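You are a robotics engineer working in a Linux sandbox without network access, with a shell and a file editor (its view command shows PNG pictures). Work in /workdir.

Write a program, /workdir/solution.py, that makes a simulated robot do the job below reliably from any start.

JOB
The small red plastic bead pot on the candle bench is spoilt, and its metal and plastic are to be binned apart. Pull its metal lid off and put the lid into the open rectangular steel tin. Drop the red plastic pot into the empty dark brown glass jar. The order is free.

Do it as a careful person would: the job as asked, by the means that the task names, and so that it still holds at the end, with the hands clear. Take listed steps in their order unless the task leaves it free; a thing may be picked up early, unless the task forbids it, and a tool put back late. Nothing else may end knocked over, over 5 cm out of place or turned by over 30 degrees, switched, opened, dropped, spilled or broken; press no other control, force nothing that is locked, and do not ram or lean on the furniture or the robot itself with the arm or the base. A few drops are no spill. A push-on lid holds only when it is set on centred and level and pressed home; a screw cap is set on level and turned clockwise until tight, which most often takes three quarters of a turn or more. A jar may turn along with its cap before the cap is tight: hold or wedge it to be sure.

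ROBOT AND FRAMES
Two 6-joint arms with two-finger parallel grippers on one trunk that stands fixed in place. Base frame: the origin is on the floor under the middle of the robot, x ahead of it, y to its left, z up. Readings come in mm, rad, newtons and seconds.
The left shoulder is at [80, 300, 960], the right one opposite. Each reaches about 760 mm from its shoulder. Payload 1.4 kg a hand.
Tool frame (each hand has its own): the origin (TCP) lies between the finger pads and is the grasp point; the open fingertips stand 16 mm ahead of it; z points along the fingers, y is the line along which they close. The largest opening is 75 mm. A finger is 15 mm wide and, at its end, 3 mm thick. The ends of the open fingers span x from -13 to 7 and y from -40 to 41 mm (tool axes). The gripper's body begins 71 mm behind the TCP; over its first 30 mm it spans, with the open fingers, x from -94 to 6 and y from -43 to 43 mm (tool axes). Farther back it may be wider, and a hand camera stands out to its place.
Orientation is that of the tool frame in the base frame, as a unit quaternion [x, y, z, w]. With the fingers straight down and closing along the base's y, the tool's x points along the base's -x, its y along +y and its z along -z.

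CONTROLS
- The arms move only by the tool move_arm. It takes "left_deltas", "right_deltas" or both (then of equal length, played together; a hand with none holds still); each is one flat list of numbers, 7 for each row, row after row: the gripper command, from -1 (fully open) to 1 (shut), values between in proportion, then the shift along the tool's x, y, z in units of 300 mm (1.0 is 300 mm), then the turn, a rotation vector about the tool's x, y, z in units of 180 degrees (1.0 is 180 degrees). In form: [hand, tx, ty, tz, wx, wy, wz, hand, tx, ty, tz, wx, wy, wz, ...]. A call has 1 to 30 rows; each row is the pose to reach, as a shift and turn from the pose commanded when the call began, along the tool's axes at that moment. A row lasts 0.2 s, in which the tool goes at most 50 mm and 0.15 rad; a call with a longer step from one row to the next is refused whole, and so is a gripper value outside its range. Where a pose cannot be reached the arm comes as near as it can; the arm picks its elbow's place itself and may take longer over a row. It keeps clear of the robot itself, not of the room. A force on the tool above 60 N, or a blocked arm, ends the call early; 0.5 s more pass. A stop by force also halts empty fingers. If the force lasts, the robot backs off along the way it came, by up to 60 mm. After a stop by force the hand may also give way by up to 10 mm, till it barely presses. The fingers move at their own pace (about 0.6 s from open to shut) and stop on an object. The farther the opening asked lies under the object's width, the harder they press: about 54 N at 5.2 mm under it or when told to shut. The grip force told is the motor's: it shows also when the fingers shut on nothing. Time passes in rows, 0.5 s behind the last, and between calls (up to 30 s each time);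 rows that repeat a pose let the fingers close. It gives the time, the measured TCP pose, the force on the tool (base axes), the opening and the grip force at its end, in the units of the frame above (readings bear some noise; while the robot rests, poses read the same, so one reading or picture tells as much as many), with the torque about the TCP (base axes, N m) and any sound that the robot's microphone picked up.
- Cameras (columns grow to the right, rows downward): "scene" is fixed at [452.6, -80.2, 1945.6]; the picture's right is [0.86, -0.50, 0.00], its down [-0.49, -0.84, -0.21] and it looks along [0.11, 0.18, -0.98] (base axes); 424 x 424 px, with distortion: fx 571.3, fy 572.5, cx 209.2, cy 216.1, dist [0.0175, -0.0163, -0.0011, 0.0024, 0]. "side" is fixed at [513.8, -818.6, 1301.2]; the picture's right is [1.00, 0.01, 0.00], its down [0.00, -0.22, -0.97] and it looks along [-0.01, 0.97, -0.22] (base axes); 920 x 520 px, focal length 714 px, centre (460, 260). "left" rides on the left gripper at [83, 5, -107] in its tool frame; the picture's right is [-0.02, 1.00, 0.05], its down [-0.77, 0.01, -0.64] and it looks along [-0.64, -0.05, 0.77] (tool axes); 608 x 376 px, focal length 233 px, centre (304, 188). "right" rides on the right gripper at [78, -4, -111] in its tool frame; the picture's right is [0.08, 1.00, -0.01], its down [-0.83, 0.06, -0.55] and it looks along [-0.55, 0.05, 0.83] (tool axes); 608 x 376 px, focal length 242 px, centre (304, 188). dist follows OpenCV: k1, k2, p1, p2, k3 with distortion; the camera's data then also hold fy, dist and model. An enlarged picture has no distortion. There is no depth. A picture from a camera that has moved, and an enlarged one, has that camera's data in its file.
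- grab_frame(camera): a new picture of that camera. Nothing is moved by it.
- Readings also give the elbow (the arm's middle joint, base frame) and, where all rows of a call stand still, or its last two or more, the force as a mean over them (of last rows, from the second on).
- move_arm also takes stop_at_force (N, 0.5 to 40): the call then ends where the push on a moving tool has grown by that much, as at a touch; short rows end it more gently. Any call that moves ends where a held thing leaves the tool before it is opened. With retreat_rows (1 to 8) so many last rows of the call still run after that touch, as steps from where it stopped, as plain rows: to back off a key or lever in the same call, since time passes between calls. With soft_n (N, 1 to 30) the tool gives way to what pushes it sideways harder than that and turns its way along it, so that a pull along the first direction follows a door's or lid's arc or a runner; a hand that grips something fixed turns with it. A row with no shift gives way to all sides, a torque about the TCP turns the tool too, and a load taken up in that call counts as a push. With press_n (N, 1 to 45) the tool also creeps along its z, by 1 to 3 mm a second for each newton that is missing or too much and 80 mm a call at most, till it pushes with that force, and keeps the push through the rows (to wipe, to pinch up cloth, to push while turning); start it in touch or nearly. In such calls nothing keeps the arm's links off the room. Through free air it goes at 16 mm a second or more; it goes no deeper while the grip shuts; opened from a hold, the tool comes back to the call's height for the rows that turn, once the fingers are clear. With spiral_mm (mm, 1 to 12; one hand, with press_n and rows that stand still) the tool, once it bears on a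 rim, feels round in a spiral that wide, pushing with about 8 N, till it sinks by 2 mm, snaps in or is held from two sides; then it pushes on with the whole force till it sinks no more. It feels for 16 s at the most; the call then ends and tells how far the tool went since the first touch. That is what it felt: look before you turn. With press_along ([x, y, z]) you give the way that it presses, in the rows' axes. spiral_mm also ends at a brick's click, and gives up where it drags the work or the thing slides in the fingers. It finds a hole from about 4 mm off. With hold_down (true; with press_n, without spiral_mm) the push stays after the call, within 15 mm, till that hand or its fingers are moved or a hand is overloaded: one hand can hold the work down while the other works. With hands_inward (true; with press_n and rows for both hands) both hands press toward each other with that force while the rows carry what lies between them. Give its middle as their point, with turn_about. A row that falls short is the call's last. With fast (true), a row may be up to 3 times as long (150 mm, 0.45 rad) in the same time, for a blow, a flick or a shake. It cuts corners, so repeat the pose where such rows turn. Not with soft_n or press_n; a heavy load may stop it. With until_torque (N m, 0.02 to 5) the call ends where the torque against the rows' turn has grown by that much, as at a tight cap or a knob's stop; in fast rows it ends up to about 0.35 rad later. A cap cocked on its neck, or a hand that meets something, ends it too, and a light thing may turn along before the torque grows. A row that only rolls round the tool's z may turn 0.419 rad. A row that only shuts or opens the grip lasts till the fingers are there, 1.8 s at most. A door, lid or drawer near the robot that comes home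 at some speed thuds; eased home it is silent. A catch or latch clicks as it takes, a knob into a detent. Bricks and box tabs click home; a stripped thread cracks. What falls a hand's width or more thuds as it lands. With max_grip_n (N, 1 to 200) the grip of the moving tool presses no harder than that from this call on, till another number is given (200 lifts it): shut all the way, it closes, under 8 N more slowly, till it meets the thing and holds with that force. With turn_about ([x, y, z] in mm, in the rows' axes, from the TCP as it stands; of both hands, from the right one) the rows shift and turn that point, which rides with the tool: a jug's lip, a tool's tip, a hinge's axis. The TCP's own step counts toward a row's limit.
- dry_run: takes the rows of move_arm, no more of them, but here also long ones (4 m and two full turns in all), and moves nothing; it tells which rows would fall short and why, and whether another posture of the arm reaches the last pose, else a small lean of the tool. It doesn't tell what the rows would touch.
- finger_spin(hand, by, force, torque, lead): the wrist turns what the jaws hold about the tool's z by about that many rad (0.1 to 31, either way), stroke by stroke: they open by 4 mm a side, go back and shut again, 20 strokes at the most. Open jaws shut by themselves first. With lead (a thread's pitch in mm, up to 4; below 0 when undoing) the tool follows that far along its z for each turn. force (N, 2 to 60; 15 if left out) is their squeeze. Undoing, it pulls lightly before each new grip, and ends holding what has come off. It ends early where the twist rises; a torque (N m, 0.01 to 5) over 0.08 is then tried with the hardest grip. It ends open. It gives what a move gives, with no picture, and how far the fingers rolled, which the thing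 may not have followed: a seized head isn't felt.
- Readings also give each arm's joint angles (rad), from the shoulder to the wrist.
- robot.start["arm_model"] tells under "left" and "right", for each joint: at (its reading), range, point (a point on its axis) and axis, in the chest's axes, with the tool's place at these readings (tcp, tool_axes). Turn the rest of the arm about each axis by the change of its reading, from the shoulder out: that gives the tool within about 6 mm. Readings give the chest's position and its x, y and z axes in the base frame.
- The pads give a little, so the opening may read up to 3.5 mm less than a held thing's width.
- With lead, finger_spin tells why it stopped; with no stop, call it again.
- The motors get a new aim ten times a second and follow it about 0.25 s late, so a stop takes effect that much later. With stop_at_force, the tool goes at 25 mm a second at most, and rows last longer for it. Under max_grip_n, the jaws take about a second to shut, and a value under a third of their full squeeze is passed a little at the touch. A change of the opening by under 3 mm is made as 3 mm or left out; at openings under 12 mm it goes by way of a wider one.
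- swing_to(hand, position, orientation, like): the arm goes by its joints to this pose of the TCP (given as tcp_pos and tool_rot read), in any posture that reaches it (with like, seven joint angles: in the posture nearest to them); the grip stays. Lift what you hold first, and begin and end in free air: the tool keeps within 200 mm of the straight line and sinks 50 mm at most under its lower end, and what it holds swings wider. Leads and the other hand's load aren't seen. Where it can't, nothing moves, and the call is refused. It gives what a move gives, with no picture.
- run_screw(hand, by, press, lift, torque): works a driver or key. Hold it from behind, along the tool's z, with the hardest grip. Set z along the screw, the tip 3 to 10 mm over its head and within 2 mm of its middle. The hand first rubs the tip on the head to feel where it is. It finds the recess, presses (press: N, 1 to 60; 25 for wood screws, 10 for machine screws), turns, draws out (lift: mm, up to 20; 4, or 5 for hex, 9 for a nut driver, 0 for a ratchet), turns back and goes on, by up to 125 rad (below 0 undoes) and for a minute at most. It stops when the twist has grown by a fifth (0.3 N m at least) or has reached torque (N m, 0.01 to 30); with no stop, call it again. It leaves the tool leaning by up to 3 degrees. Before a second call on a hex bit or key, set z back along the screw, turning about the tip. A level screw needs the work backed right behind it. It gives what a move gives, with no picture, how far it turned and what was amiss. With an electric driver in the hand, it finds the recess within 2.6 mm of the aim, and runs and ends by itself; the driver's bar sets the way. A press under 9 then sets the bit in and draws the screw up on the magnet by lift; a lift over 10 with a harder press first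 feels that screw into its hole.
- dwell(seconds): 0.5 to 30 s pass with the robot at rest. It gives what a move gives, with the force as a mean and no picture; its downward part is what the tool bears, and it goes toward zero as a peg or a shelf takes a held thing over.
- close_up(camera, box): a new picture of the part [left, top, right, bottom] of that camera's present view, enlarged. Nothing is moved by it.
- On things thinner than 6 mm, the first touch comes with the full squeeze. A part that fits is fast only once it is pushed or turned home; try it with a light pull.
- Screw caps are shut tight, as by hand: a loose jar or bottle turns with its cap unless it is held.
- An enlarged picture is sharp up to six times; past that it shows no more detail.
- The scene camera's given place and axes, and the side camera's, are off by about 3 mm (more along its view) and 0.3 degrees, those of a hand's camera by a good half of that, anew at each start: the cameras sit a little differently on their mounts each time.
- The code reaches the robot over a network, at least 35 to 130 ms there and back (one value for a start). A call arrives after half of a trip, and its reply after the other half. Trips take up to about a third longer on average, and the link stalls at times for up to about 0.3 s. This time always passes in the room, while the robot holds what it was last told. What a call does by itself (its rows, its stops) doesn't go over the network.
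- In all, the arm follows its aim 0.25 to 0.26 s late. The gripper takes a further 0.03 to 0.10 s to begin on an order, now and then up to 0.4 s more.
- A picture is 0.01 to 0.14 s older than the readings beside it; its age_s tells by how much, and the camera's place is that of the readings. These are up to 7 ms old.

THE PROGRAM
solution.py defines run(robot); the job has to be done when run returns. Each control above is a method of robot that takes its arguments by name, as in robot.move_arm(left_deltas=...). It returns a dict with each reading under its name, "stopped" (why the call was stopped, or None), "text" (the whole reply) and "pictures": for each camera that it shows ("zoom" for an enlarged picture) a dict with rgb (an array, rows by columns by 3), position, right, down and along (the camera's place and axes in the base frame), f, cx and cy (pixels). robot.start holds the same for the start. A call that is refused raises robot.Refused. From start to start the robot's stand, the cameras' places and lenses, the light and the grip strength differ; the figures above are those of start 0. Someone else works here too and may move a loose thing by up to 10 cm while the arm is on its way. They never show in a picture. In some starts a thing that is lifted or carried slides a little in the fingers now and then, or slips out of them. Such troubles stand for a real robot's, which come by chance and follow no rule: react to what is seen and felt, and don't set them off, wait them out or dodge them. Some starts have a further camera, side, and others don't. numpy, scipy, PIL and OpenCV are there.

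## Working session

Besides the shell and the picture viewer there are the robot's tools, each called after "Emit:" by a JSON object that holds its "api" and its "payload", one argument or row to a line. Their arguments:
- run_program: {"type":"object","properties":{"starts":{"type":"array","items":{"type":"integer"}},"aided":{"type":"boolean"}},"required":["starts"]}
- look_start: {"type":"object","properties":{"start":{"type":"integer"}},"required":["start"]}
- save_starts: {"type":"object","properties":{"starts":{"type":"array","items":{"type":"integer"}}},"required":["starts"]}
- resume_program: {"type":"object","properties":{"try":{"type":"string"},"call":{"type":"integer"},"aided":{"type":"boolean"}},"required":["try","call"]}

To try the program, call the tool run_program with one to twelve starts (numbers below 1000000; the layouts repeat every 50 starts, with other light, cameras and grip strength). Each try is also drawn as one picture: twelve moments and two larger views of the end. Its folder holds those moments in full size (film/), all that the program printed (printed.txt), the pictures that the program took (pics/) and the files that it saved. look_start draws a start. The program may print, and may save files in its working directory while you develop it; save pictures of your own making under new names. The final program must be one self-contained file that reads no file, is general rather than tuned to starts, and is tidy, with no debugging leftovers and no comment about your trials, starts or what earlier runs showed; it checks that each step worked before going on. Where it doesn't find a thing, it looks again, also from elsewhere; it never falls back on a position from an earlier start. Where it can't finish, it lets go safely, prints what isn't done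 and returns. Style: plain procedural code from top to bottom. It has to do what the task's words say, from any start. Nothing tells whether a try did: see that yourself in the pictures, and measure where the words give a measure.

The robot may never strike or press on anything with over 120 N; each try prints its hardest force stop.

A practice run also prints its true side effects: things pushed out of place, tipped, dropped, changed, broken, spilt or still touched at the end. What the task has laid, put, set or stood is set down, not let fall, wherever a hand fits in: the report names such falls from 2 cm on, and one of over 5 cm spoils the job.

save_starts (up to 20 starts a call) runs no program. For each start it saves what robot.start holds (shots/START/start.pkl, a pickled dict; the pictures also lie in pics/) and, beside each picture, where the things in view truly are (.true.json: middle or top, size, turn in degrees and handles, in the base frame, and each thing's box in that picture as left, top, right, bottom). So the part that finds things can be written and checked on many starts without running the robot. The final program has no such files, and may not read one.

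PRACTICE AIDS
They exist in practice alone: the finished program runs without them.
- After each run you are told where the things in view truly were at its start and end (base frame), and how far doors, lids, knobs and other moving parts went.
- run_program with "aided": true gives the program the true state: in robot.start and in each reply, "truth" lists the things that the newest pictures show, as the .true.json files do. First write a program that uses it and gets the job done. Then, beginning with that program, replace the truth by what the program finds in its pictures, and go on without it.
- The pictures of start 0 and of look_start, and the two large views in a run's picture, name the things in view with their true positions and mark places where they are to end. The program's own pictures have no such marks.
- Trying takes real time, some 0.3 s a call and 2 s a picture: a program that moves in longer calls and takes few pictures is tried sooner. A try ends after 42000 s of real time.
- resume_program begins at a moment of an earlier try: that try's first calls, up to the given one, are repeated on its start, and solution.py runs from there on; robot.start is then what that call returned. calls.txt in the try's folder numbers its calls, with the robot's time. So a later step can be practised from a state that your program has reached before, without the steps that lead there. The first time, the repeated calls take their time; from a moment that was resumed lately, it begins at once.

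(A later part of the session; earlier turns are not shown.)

View /workdir/m1.png

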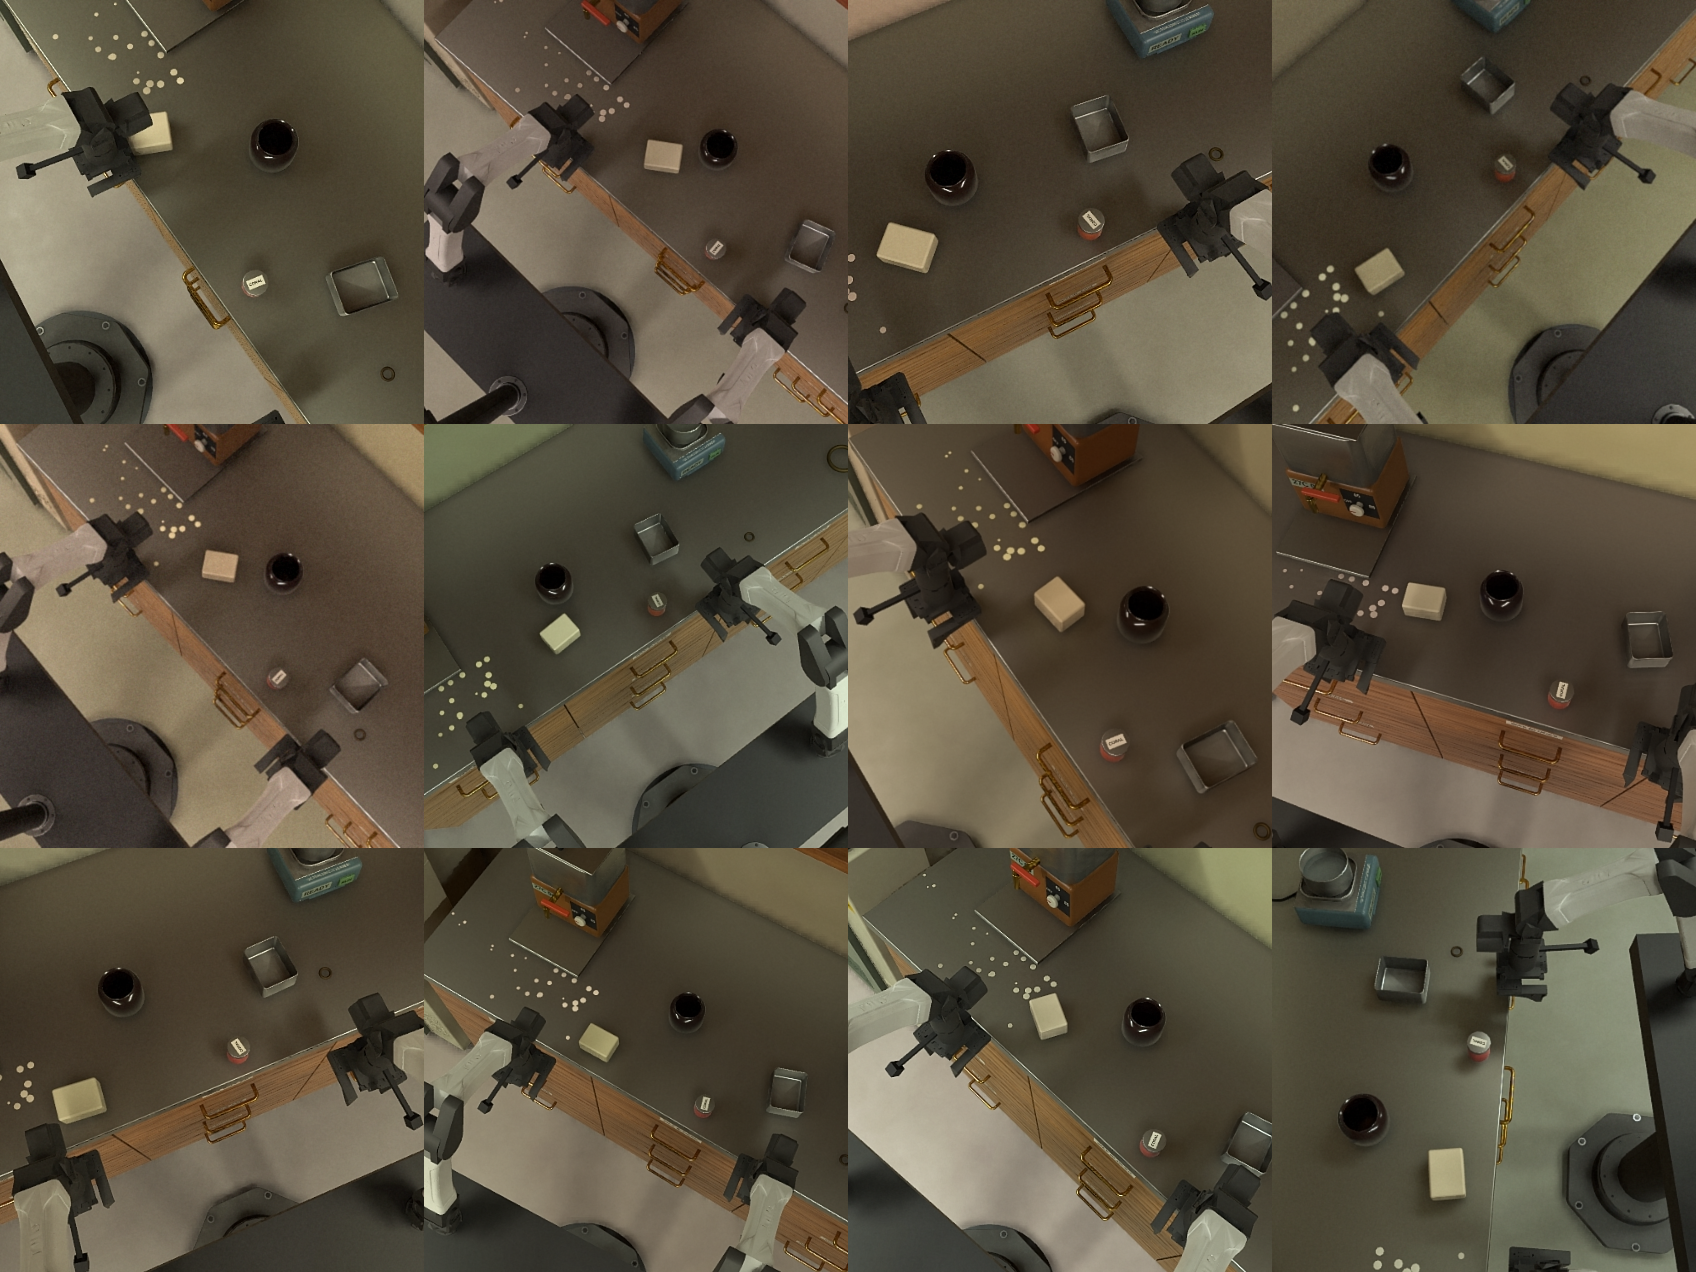

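```bash
cd /workdir; python3 -c "
from PIL import Image
import pickle
W=Image.new('RGB',(920*2,520*3))
for i,s in enumerate([1,2,5,8,12,13]):
    p=pickle.load(open(f'shots/{s}/start.pkl','rb'))['pictures']['side']
    im=Image.fromarray(p['rgb'])
    W.paste(im,(920*(i%2),520*(i//2)))
W.save('m2.png')
for s in range(20):
    P=pickle.load(open(f'shots/{s}/start.pkl','rb'))['pictures']
    p=P['side'];print(s,p['position'],p['along'],p['f'],p['rgb'].shape,p.get('dist'),P['left'].get('dist'),P['right'].get('dist'),P['scene'].get('dist'),P['left']['f'],P['right']['f'])
"
```

```text
0 [ 513.8 -818.6 1301.2] [-0.0065  0.9746 -0.2239] 714.3 (520, 920, 3) None None None [ 0.0175 -0.0163 -0.0011  0.0024  0.    ] 232.8 242.3
1 [  690.2 -1123.8  1393.7] [-0.1698  0.9523 -0.2535] 714.3 (520, 920, 3) None None None [-0.0048  0.0038  0.0019 -0.0003  0.    ] 242.3 260.8
2 [ 839.   758.3 1361.5] [-0.2915 -0.9122 -0.288 ] 714.3 (520, 920, 3) None None None [ 0.0015 -0.0203  0.0016  0.0006  0.    ] 216.3 242.7
3 [ 884.5 -727.1 1312.1] [-0.4404  0.8579 -0.2645] 714.3 (520, 920, 3) None None None [ 0.0115 -0.0003  0.0002 -0.0007  0.    ] 260.9 218.7
4 [ 736.1 -802.8 1264.2] [-0.2523  0.9453 -0.2067] 714.3 (520, 920, 3) None None None [ 0.0278 -0.0023  0.0001  0.0001  0.    ] 246.7 247.2
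5 [ 513.7  812.8 1318.2] [ 0.0561 -0.9732 -0.2229] 714.3 (520, 920, 3) None None None [ 0.0259 -0.003  -0.0002 -0.0001  0.    ] 236.5 264.3
6 [ 814.7  759.4 1325.3] [-0.3056 -0.916  -0.2598] 714.3 (520, 920, 3) None None None [-0.0259  0.0068 -0.0008 -0.0007  0.    ] 244.5 222.6
7 [ 882.  -702.4 1268.8] [-0.4722  0.8565 -0.2081] 714.3 (520, 920, 3) None None None [-0.0324  0.015  -0.0003 -0.0001  0.    ] 238.8 215.9
8 [ 897.7 -739.  1227.7] [-0.467   0.8746 -0.1305] 714.3 (520, 920, 3) None None None [ 0.0108 -0.0041 -0.0008  0.0005  0.    ] 257.0 213.5
9 [ 750.1 -777.  1429.2] [-0.2447  0.8862 -0.3934] 714.3 (520, 920, 3) None None None [-0.0122  0.0063 -0.0005  0.0008  0.    ] 247.7 261.2
10 [  716.3 -1130.5  1477.1] [-0.1753  0.929  -0.3258] 714.3 (520, 920, 3) None None None [ 0.0008 -0.0063  0.0007  0.0001  0.    ] 263.9 220.4
11 [ 442.1  769.7 1424. ] [ 0.1166 -0.9327 -0.3412] 714.3 (520, 920, 3) None None None [ 0.0388 -0.0166 -0.0018  0.0001  0.    ] 221.6 267.7
12 [  632.9 -1188.4  1377.1] [-0.122   0.9594 -0.2545] 714.3 (520, 920, 3) None None None [ 0.0148  0.0121 -0.0019  0.0005  0.    ] 239.3 246.2
13 [ 749.2 -777.7 1377. ] [-0.3298  0.8834 -0.3331] 714.3 (520, 920, 3) None None None [ 0.0143 -0.0081  0.0001 -0.0002  0.    ] 219.0 220.7
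14 [  816.9 -1138.1  1288.6] [-0.2507  0.9539 -0.1651] 714.3 (520, 920, 3) None None None [-0.0012 -0.0043  0.0004  0.0003  0.    ] 237.7 236.1
15 [ 681.7 -760.5 1419.8] [-0.208   0.8986 -0.3863] 714.3 (520, 920, 3) None None None [ 0.0316  0.0011  0.0004 -0.0008  0.    ] 225.2 258.5
16 [ 731.3  787.9 1381.3] [-0.1933 -0.9332 -0.303 ] 714.3 (520, 920, 3) None None None [ 0.022  -0.0016  0.0004 -0.0021  0.    ] 253.3 249.7
17 [ 609.4 -764.6 1437.8] [-0.1271  0.9021 -0.4124] 714.3 (520, 920, 3) None None None [ 0.0027 -0.0048 -0.0001 -0.0005  0.    ] 233.7 216.7
18 [ 856.5 -758.  1252.1] [-0.3898  0.9068 -0.1605] 714.3 (520, 920, 3) None None None [-0.0079 -0.0083 -0.001  -0.0007  0.    ] 254.2 221.4
19 [ 853.5 -734.5 1349.3] [-0.3876  0.8773 -0.2829] 714.3 (520, 920, 3) None None None [-0.0138  0.0135  0.0004 -0.0007  0.    ] 243.8 239.3
```

View /workdir/m2.png

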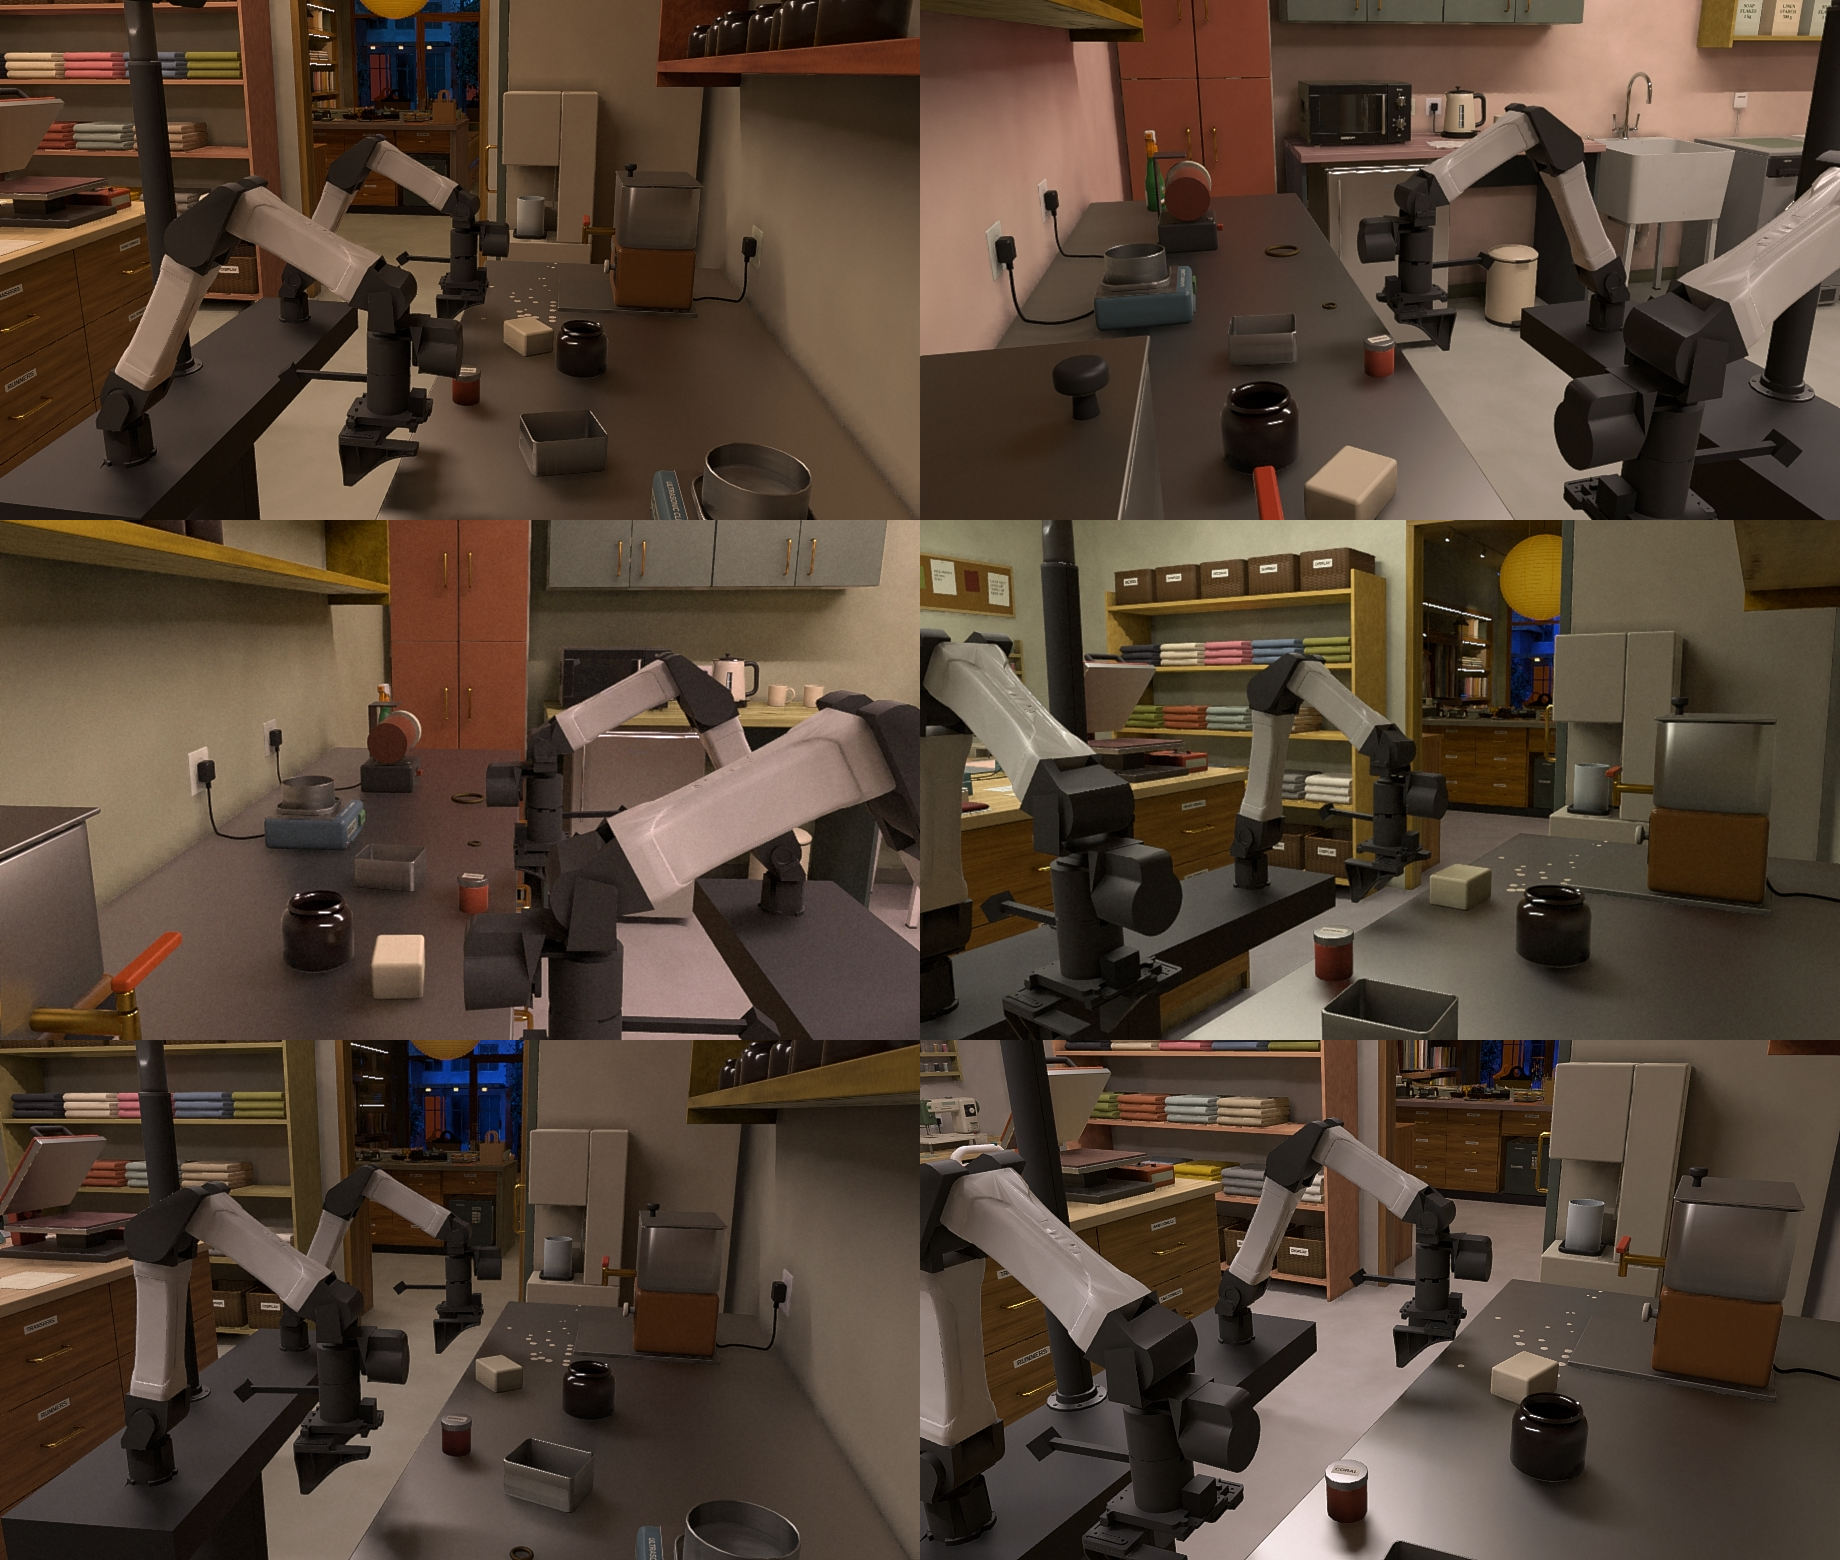

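```bash
cd /workdir; mkdir -p dev; cat > dev/g1.py <<'E'
import pickle,numpy as np,cv2
from scipy.spatial.transform import Rotation as Ro
def proj(c,P):
    d=np.atleast_2d(P)-c['position']; z=d@c['along']
    return np.c_[c['cx']+c['f']*(d@c['right'])/z,c['cy']+c['f']*(d@c['down'])/z]
out=[]
for s,h in [(12,'right'),(13,'left'),(2,'right'),(1,'right')]:
    d=pickle.load(open(f'shots/{s}/start.pkl','rb'));c=d['pictures']['side']
    p=np.array(d[h+'_tcp_pos']);R=Ro.from_quat(d[h+'_tool_rot']).as_matrix()
    pts=[[0,0,0],[0,40,16],[0,-40,16]]+[[x,y,z] for x in(-94,6) for y in (-43,43) for z in (-71,-101)]
    P=np.array([p+R@q for q in pts]+[d['pictures'][h]['position']])
    print(R.T@(d['pictures'][h]['position']-p))
    uv=proj(c,P); m=proj(c,p+R@[0,0,-110])[0]; dist=np.linalg.norm(p-c['position'])
    k=800/(330*c['f']/dist)
    M=np.array([[k,0,400-k*m[0]],[0,k,400-k*m[1]]])
    im=cv2.warpAffine(c['rgb'],M,(800,800),flags=cv2.INTER_CUBIC)
    im=(255*(im/255.)**0.6).astype(np.uint8)
    for q in uv:
        q=M@[q[0]-.5,q[1]-.5,1];cv2.circle(im,(int(q[0]),int(q[1])),4,(0,255,0),-1)
    out.append(im)
cv2.imwrite('v.png',np.vstack([np.hstack(out[:2]),np.hstack(out[2:])])[:,:,::-1])
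for s in range(20):
    d=pickle.load(open(f'shots/{s}/start.pkl','rb'))
    o=[]
    for h in ('left','right'):
        p=np.array(d[h+'_tcp_pos']);R=Ro.from_quat(d[h+'_tool_rot']).as_matrix();c=d['pictures'][h]
        o+=[np.round(R.T@(c['position']-p)),np.round(R.T@c['along'],2)]
    print(s,*o)
E
python3 dev/g1.py
```

```text
[  81.94300802  -12.4759893  -109.69732507]
[  83.67497283    6.9998913  -112.62717454]
[  82.49203501   -4.06499204 -111.1       ]
[  77.53642198   -1.65480386 -111.2380101 ]
0 [  83.    5. -107.] [-0.64 -0.05  0.77] [  78.   -3. -112.] [-0.55  0.05  0.83]
1 [  81.    6. -108.] [-0.61 -0.08  0.79] [  78.   -2. -111.] [-0.56  0.04  0.83]
2 [  76.   10. -107.] [-0.61 -0.04  0.79] [  82.   -4. -111.] [-0.6  -0.01  0.8 ]
3 [  87.   10. -111.] [-0.57 -0.06  0.82] [  88.   -3. -112.] [-0.55  0.03  0.83]
4 [  78.   12. -109.] [-0.66 -0.09  0.74] [  82.   -3. -109.] [-0.61  0.02  0.79]
5 [  84.    3. -109.] [-0.57 -0.05  0.82] [  86.   -8. -111.] [-0.68  0.02  0.74]
6 [  86.   11. -109.] [-0.55 -0.03  0.84] [  76.   -3. -109.] [-0.58  0.01  0.81]
7 [  76.    3. -106.] [-0.57 -0.01  0.82] [  84.   -1. -112.] [-0.67  0.11  0.74]
8 [  80.   10. -111.] [-0.54 -0.06  0.84] [  83.   -2. -109.] [-0.57  0.12  0.81]
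9 [  79.   12. -107.] [-0.68 -0.01  0.74] [  77.   -9. -112.] [-0.57  0.02  0.82]
10 [  75.   14. -107.] [-0.6  -0.11  0.79] [  83.   -7. -109.] [-0.63  0.11  0.77]
11 [  89.    6. -112.] [-0.57 -0.07  0.82] [  78.   -4. -109.] [-0.55  0.11  0.83]
12 [  83.   13. -110.] [-0.66 -0.06  0.74] [  82.  -12. -110.] [-0.61  0.07  0.79]
13 [  84.    7. -113.] [-0.64 -0.08  0.76] [  82.   -3. -108.] [-0.59  0.06  0.8 ]
14 [  81.    8. -111.] [-0.57 -0.03  0.82] [  83.   -9. -107.] [-0.55  0.02  0.84]
15 [  82.    8. -111.] [-0.59 -0.12  0.8 ] [  80.  -13. -112.] [-0.67  0.    0.75]
16 [  87.   12. -110.] [-0.63 -0.02  0.77] [  80.   -5. -109.] [-0.61  0.05  0.79]
17 [  77.    5. -107.] [-0.65 -0.03  0.76] [  79.  -11. -108.] [-0.55  0.03  0.83]
18 [  79.    4. -109.] [-0.58 -0.12  0.8 ] [  78.   -6. -108.] [-0.59  0.01  0.8 ]
19 [  84.   14. -110.] [-0.61 -0.02  0.79] [  80.   -3. -111.] [-0.6 -0.   0.8]
```

View /workdir/v.png

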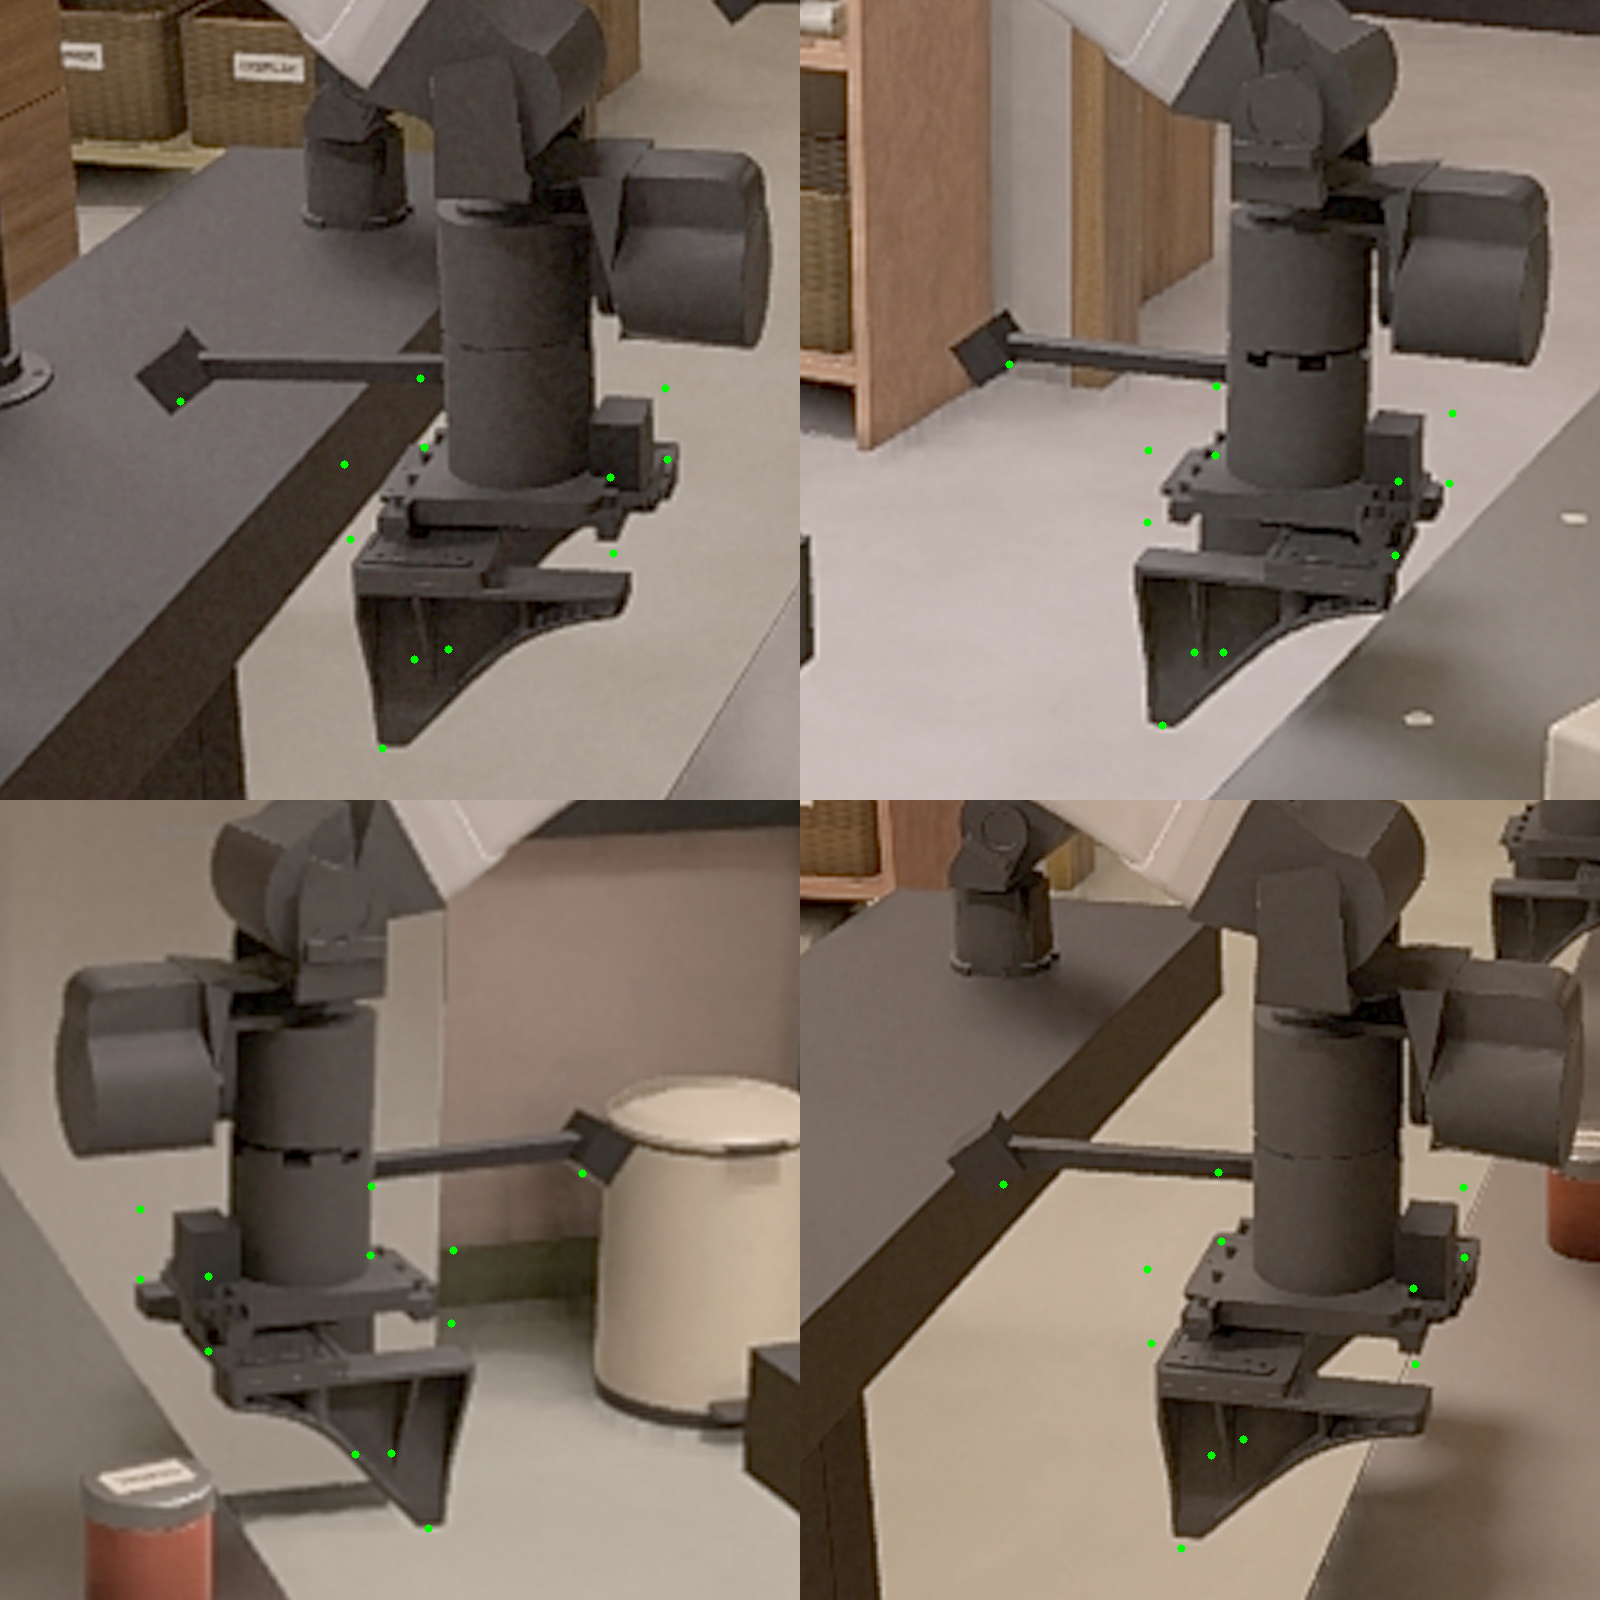

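Emit:
{"api": "save_starts", "payload": {
  "starts": [20,21,22,23,24,25,26,27,28,29,30,31,32,33,34,35,36,37,38,39]
}}

```text
shots/20: start.pkl, pics/000_scene.true.json, pics/000_right.true.json, pics/000_left.true.json, pics/000_side.true.json
shots/21: start.pkl, pics/000_scene.true.json, pics/000_right.true.json, pics/000_left.true.json, pics/000_side.true.json
shots/22: start.pkl, pics/000_scene.true.json, pics/000_right.true.json, pics/000_left.true.json, pics/000_side.true.json
shots/23: start.pkl, pics/000_scene.true.json, pics/000_right.true.json, pics/000_left.true.json, pics/000_side.true.json
shots/24: start.pkl, pics/000_scene.true.json, pics/000_right.true.json, pics/000_left.true.json, pics/000_side.true.json
shots/25: start.pkl, pics/000_scene.true.json, pics/000_right.true.json, pics/000_left.true.json, pics/000_side.true.json
shots/26: start.pkl, pics/000_scene.true.json, pics/000_right.true.json, pics/000_left.true.json, pics/000_side.true.json
shots/27: start.pkl, pics/000_scene.true.json, pics/000_right.true.json, pics/000_left.true.json, pics/000_side.true.json
shots/28: start.pkl, pics/000_scene.true.json, pics/000_right.true.json, pics/000_left.true.json, pics/000_side.true.json
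shots/29: start.pkl, pics/000_scene.true.json, pics/000_right.true.json, pics/000_left.true.json, pics/000_side.true.json
shots/30: start.pkl, pics/000_scene.true.json, pics/000_right.true.json, pics/000_left.true.json, pics/000_side.true.json
shots/31: start.pkl, pics/000_scene.true.json, pics/000_right.true.json, pics/000_left.true.json, pics/000_side.true.json
shots/32: start.pkl, pics/000_scene.true.json, pics/000_right.true.json, pics/000_left.true.json, pics/000_side.true.json
shots/33: start.pkl, pics/000_scene.true.json, pics/000_right.true.json, pics/000_left.true.json, pics/000_side.true.json
shots/34: start.pkl, pics/000_scene.true.json, pics/000_right.true.json, pics/000_left.true.json, pics/000_side.true.json
shots/35: start.pkl, pics/000_scene.true.json, pics/000_right.true.json, pics/000_left.true.json, pics/000_side.true.json
shots/36: start.pkl, pics/000_scene.true.json, pics/000_right.true.json, pics/000_left.true.json, pics/000_side.true.json
shots/37: start.pkl, pics/000_scene.true.json, pics/000_right.true.json, pics/000_left.true.json, pics/000_side.true.json
shots/38: start.pkl, pics/000_scene.true.json, pics/000_right.true.json, pics/000_left.true.json, pics/000_side.true.json
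shots/39: start.pkl, pics/000_scene.true.json, pics/000_right.true.json, pics/000_left.true.json, pics/000_side.true.json
```

Emit:
{"api": "save_starts", "payload": {
  "starts": [40,41,42,43,44,45,46,47,48,49,50,51,52,53,54,55,56,57,58,59]
}}

```text
shots/40: start.pkl, pics/000_scene.true.json, pics/000_right.true.json, pics/000_left.true.json, pics/000_side.true.json
shots/41: start.pkl, pics/000_scene.true.json, pics/000_right.true.json, pics/000_left.true.json, pics/000_side.true.json
shots/42: start.pkl, pics/000_scene.true.json, pics/000_right.true.json, pics/000_left.true.json, pics/000_side.true.json
shots/43: start.pkl, pics/000_scene.true.json, pics/000_right.true.json, pics/000_left.true.json, pics/000_side.true.json
shots/44: start.pkl, pics/000_scene.true.json, pics/000_right.true.json, pics/000_left.true.json, pics/000_side.true.json
shots/45: start.pkl, pics/000_scene.true.json, pics/000_right.true.json, pics/000_left.true.json, pics/000_side.true.json
shots/46: start.pkl, pics/000_scene.true.json, pics/000_right.true.json, pics/000_left.true.json, pics/000_side.true.json
shots/47: start.pkl, pics/000_scene.true.json, pics/000_right.true.json, pics/000_left.true.json, pics/000_side.true.json
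shots/48: start.pkl, pics/000_scene.true.json, pics/000_right.true.json, pics/000_left.true.json, pics/000_side.true.json
shots/49: start.pkl, pics/000_scene.true.json, pics/000_right.true.json, pics/000_left.true.json, pics/000_side.true.json
shots/50: start.pkl, pics/000_scene.true.json, pics/000_right.true.json, pics/000_left.true.json, pics/000_side.true.json
shots/51: start.pkl, pics/000_scene.true.json, pics/000_right.true.json, pics/000_left.true.json, pics/000_side.true.json
shots/52: start.pkl, pics/000_scene.true.json, pics/000_right.true.json, pics/000_left.true.json, pics/000_side.true.json
shots/53: start.pkl, pics/000_scene.true.json, pics/000_right.true.json, pics/000_left.true.json, pics/000_side.true.json
shots/54: start.pkl, pics/000_scene.true.json, pics/000_right.true.json, pics/000_left.true.json, pics/000_side.true.json
shots/55: start.pkl, pics/000_scene.true.json, pics/000_right.true.json, pics/000_left.true.json, pics/000_side.true.json
shots/56: start.pkl, pics/000_scene.true.json, pics/000_right.true.json, pics/000_left.true.json, pics/000_side.true.json
shots/57: start.pkl, pics/000_scene.true.json, pics/000_right.true.json, pics/000_left.true.json, pics/000_side.true.json
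shots/58: start.pkl, pics/000_scene.true.json, pics/000_right.true.json, pics/000_left.true.json, pics/000_side.true.json
shots/59: start.pkl, pics/000_scene.true.json, pics/000_right.true.json, pics/000_left.true.json, pics/000_side.true.json
```

```bash
cd /workdir; cat > dev/summ.py <<'E'
import pickle,json,glob,os,sys
import numpy as np
S=sorted(int(os.path.basename(p)) for p in glob.glob('shots/*'))
for s in S:
    d=pickle.load(open(f'shots/{s}/start.pkl','rb'))
    T={}
    for f in glob.glob(f'shots/{s}/pics/*.true.json'):
        for t in json.load(open(f))['things']: T[t['name']]=t
    p=np.array(T['pot of beads']['centre']);j=np.array(T['empty candle jar']['centre']);m=np.array(T['wax mould']['centre']);w=np.array(T['wax block']['centre'])
    dr=T['wax blocks drawer'];h=np.array(dr['handles'][0]);n=(np.array(dr['centre'])-h)[:2];n/=np.linalg.norm(n)
    print(s,int('side' in d['pictures']),p,T['pot of beads']['size'][0],'jar',j[:2],T['empty candle jar']['size'][0],'rL %.0f'%(np.hypot(j[0]-60,j[1]-300)-20),'tin',m[:2],T['wax mould']['yaw'],'rR %.0f'%(np.hypot(m[0]-60,m[1]+300)-20),'wax',w[:2],'edge yaw %.0f d %.0f'%(np.degrees(np.arctan2(n[1],n[0])),(p-h)[:2]@n), int(d['left_tcp_pos'][0]),int(d['right_tcp_pos'][0]))
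E
rm summ.py; python3 dev/summ.py
```

```text
0 1 [568. -41. 920.] 44.0 jar [729. 160.] 88.0 rL 663 tin [ 729. -140.] -12.0 rR 668 wax [540. 300.] edge yaw 6 d 91 398 396
1 1 [ 519. -114.  916.] 44.0 jar [694.  39.] 88.0 rL 666 tin [ 674. -266.] 19.0 rR 595 wax [596. 121.] edge yaw 2 d 87 397 398
2 1 [ 552. -147.  927.] 44.0 jar [748.  24.] 88.0 rL 721 tin [ 702. -255.] -10.0 rR 624 wax [675. 147.] edge yaw -4 d 77 396 396
3 1 [ 540. -160.  918.] 44.0 jar [715.   6.] 88.0 rL 698 tin [ 703. -282.] -1.0 rR 623 wax [574. 175.] edge yaw 1 d 90 398 395
4 1 [ 557. -133.  914.] 44.0 jar [732.  39.] 88.0 rL 701 tin [ 681. -263.] 1.0 rR 602 wax [636. 153.] edge yaw 2 d 88 399 396
5 1 [ 554. -178.  918.] 44.0 jar [741.  -8.] 88.0 rL 727 tin [ 692. -280.] -9.0 rR 612 wax [631.  52.] edge yaw -2 d 88 398 397
6 1 [543. -86. 924.] 44.0 jar [727.  72.] 88.0 rL 685 tin [ 667. -197.] -9.0 rR 596 wax [621. 180.] edge yaw -1 d 93 398 396
7 1 [511. -96. 912.] 44.0 jar [670.  76.] 88.0 rL 630 tin [ 675. -224.] 21.0 rR 600 wax [612. 222.] edge yaw 2 d 85 400 398
8 1 [485. -85. 927.] 44.0 jar [687.  89.] 88.0 rL 642 tin [ 626. -217.] 3.0 rR 552 wax [508. 239.] edge yaw 1 d 74 308 308
9 1 [ 555. -118.  911.] 44.0 jar [752.  19.] 88.0 rL 727 tin [ 674. -280.] 15.0 rR 594 wax [588. 180.] edge yaw -4 d 85 396 393
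10 1 [ 519. -155.  916.] 44.0 jar [721.  11.] 88.0 rL 701 tin [ 637. -307.] 8.0 rR 557 wax [612. 183.] edge yaw -6 d 82 396 396
11 1 [ 528. -138.  922.] 44.0 jar [742.   5.] 88.0 rL 723 tin [ 679. -290.] -7.0 rR 599 wax [591. 106.] edge yaw -7 d 78 397 396
12 1 [ 503. -225.  910.] 44.0 jar [703. -53.] 88.0 rL 714 tin [ 640. -328.] -23.0 rR 561 wax [545.  47.] edge yaw -5 d 84 396 306
13 1 [ 490. -180.  926.] 44.0 jar [678. -10.] 88.0 rL 671 tin [ 623. -307.] -1.0 rR 543 wax [621. 169.] edge yaw -4 d 81 397 306
14 1 [ 548. -126.  913.] 44.0 jar [713.  40.] 88.0 rL 683 tin [ 688. -249.] -12.0 rR 610 wax [595. 192.] edge yaw 1 d 89 399 397
15 1 [ 548. -122.  920.] 44.0 jar [721.  65.] 88.0 rL 682 tin [ 707. -252.] -3.0 rR 629 wax [575. 147.] edge yaw 6 d 74 397 397
16 1 [ 556. -139.  929.] 44.0 jar [722.  35.] 88.0 rL 693 tin [ 726. -289.] -17.0 rR 646 wax [630.  95.] edge yaw 3 d 78 398 394
17 1 [ 554. -137.  920.] 44.0 jar [721.  53.] 88.0 rL 686 tin [ 710. -255.] 16.0 rR 632 wax [614. 117.] edge yaw 6 d 73 397 397
18 1 [528. -64. 928.] 44.0 jar [716. 123.] 88.0 rL 659 tin [ 683. -176.] -9.0 rR 615 wax [609. 197.] edge yaw 3 d 71 396 397
19 1 [542. -84. 923.] 44.0 jar [716. 119.] 88.0 rL 661 tin [ 709. -177.] -8.0 rR 641 wax [617. 242.] edge yaw 6 d 79 396 393
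20 1 [572. -68. 928.] 44.0 jar [742. 109.] 88.0 rL 688 tin [ 687. -213.] -7.0 rR 613 wax [573. 252.] edge yaw 1 d 94 392 396
21 1 [ 512. -177.  922.] 44.0 jar [702. -20.] 88.0 rL 697 tin [ 631. -306.] 1.0 rR 551 wax [634.  64.] edge yaw -4 d 85 397 305
22 1 [ 555. -180.  912.] 44.0 jar [737.  -6.] 88.0 rL 723 tin [ 701. -305.] 11.0 rR 621 wax [658. 120.] edge yaw -4 d 90 394 393
23 1 [573. -74. 929.] 44.0 jar [730. 101.] 88.0 rL 679 tin [ 727. -183.] 0.0 rR 657 wax [581. 260.] edge yaw 3 d 90 398 393
24 1 [517. -37. 917.] 44.0 jar [695. 125.] 88.0 rL 639 tin [ 665. -153.] -2.0 rR 603 wax [605. 221.] edge yaw 3 d 86 305 395
25 1 [508. -66. 911.] 44.0 jar [706.  96.] 88.0 rL 657 tin [ 662. -220.] -4.0 rR 587 wax [553. 183.] edge yaw 1 d 73 397 397
26 1 [ 541. -185.  919.] 44.0 jar [733.  -5.] 88.0 rL 719 tin [ 685. -299.] -1.0 rR 605 wax [543. 102.] edge yaw -2 d 88 399 397
27 1 [ 524. -215.  914.] 44.0 jar [721. -61.] 88.0 rL 733 tin [ 649. -369.] 9.0 rR 573 wax [591.  69.] edge yaw -7 d 78 396 396
28 1 [538. -37. 918.] 44.0 jar [690. 164.] 88.0 rL 625 tin [ 671. -139.] 23.0 rR 612 wax [569. 289.] edge yaw 5 d 94 398 397
29 1 [ 533. -116.  918.] 44.0 jar [692.  71.] 88.0 rL 652 tin [ 690. -242.] 14.0 rR 613 wax [579. 152.] edge yaw 3 d 82 399 397
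30 1 [ 533. -181.  917.] 44.0 jar [712. -27.] 88.0 rL 709 tin [ 654. -307.] 11.0 rR 574 wax [621. 146.] edge yaw -3 d 95 394 397
31 1 [ 534. -146.  912.] 44.0 jar [725.  34.] 88.0 rL 696 tin [ 691. -254.] -10.0 rR 613 wax [626. 156.] edge yaw 1 d 84 397 397
32 1 [543. -79. 928.] 44.0 jar [714.  89.] 88.0 rL 667 tin [ 698. -204.] 9.0 rR 625 wax [546. 220.] edge yaw 1 d 86 398 396
33 1 [ 525. -167.  914.] 44.0 jar [720. -34.] 88.0 rL 720 tin [ 646. -315.] -14.0 rR 566 wax [654. 125.] edge yaw -5 d 79 394 396
34 1 [ 531. -150.  917.] 44.0 jar [733. -16.] 88.0 rL 723 tin [ 653. -295.] -6.0 rR 573 wax [667. 150.] edge yaw -5 d 76 392 398
35 1 [561. -74. 916.] 44.0 jar [740. 115.] 88.0 rL 685 tin [ 722. -209.] -8.0 rR 648 wax [630. 182.] edge yaw 4 d 79 395 397
36 1 [504. -65. 927.] 44.0 jar [689. 110.] 88.0 rL 637 tin [ 648. -195.] 14.0 rR 577 wax [501. 263.] edge yaw 3 d 79 306 393
37 1 [544. -77. 919.] 44.0 jar [716. 123.] 88.0 rL 659 tin [ 711. -202.] -11.0 rR 638 wax [649. 250.] edge yaw 3 d 83 397 396
38 1 [ 536. -186.  921.] 44.0 jar [707. -20.] 88.0 rL 702 tin [ 682. -310.] -19.0 rR 602 wax [661.  99.] edge yaw -2 d 91 396 396
39 1 [ 539. -211.  915.] 44.0 jar [728. -65.] 88.0 rL 741 tin [ 674. -336.] -6.0 rR 595 wax [685.  62.] edge yaw -7 d 82 397 397
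40 1 [526. -51. 919.] 44.0 jar [702. 156.] 88.0 rL 638 tin [ 669. -168.] -6.0 rR 603 wax [618. 242.] edge yaw 5 d 75 396 396
41 1 [ 544. -108.  916.] 44.0 jar [708.  75.] 88.0 rL 666 tin [ 712. -194.] 12.0 rR 641 wax [567. 168.] edge yaw 4 d 91 397 397
42 1 [ 510. -192.  924.] 44.0 jar [711. -35.] 88.0 rL 712 tin [ 641. -322.] -22.0 rR 561 wax [569.  73.] edge yaw -3 d 76 398 393
43 1 [ 537. -149.  919.] 44.0 jar [715.  14.] 88.0 rL 695 tin [ 699. -281.] 11.0 rR 619 wax [622. 159.] edge yaw -1 d 88 399 398
44 1 [ 533. -122.  926.] 44.0 jar [726.  60.] 88.0 rL 688 tin [ 669. -229.] 0.0 rR 593 wax [644. 186.] edge yaw -1 d 82 399 395
45 1 [ 523. -157.  916.] 44.0 jar [708. -10.] 88.0 rL 698 tin [ 667. -298.] 10.0 rR 587 wax [576.  68.] edge yaw -3 d 90 396 394
46 1 [ 552. -135.  913.] 44.0 jar [720.  31.] 88.0 rL 693 tin [ 712. -242.] 11.0 rR 635 wax [558. 141.] edge yaw 1 d 96 394 396
47 1 [ 554. -102.  929.] 44.0 jar [731.  75.] 88.0 rL 688 tin [ 679. -256.] -9.0 rR 601 wax [605. 132.] edge yaw 0 d 95 397 394
48 1 [ 521. -146.  920.] 44.0 jar [712.  29.] 88.0 rL 686 tin [ 680. -277.] -7.0 rR 600 wax [552. 184.] edge yaw 1 d 78 399 397
49 1 [516. -98. 922.] 44.0 jar [707.  76.] 88.0 rL 665 tin [ 658. -240.] 5.0 rR 581 wax [617. 186.] edge yaw -1 d 75 397 397
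50 1 [568. -41. 920.] 44.0 jar [729. 160.] 88.0 rL 663 tin [ 729. -140.] -12.0 rR 668 wax [541. 300.] edge yaw 6 d 91 398 396
51 1 [ 519. -114.  916.] 44.0 jar [694.  39.] 88.0 rL 666 tin [ 674. -266.] 19.0 rR 595 wax [596. 121.] edge yaw 2 d 87 398 398
52 1 [ 552. -147.  927.] 44.0 jar [748.  24.] 88.0 rL 721 tin [ 702. -255.] -10.0 rR 624 wax [675. 147.] edge yaw -4 d 77 397 397
53 1 [ 540. -160.  918.] 44.0 jar [715.   6.] 88.0 rL 698 tin [ 703. -282.] -1.0 rR 623 wax [574. 175.] edge yaw 1 d 90 397 396
54 1 [ 557. -133.  914.] 44.0 jar [732.  39.] 88.0 rL 701 tin [ 681. -263.] 1.0 rR 602 wax [636. 153.] edge yaw 2 d 88 398 397
55 1 [ 554. -178.  918.] 44.0 jar [741.  -8.] 88.0 rL 727 tin [ 692. -280.] -9.0 rR 612 wax [631.  52.] edge yaw -2 d 88 398 397
56 1 [543. -86. 924.] 44.0 jar [727.  72.] 88.0 rL 685 tin [ 667. -197.] -9.0 rR 596 wax [621. 180.] edge yaw -1 d 93 398 396
57 1 [511. -96. 912.] 44.0 jar [670.  76.] 88.0 rL 630 tin [ 675. -224.] 21.0 rR 600 wax [612. 222.] edge yaw 2 d 85 400 398
58 1 [485. -85. 927.] 44.0 jar [687.  89.] 88.0 rL 642 tin [ 626. -217.] 3.0 rR 552 wax [508. 239.] edge yaw 1 d 74 308 307
59 1 [ 555. -118.  911.] 44.0 jar [752.  19.] 88.0 rL 727 tin [ 674. -280.] 15.0 rR 594 wax [588. 180.] edge yaw -4 d 85 397 393
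```

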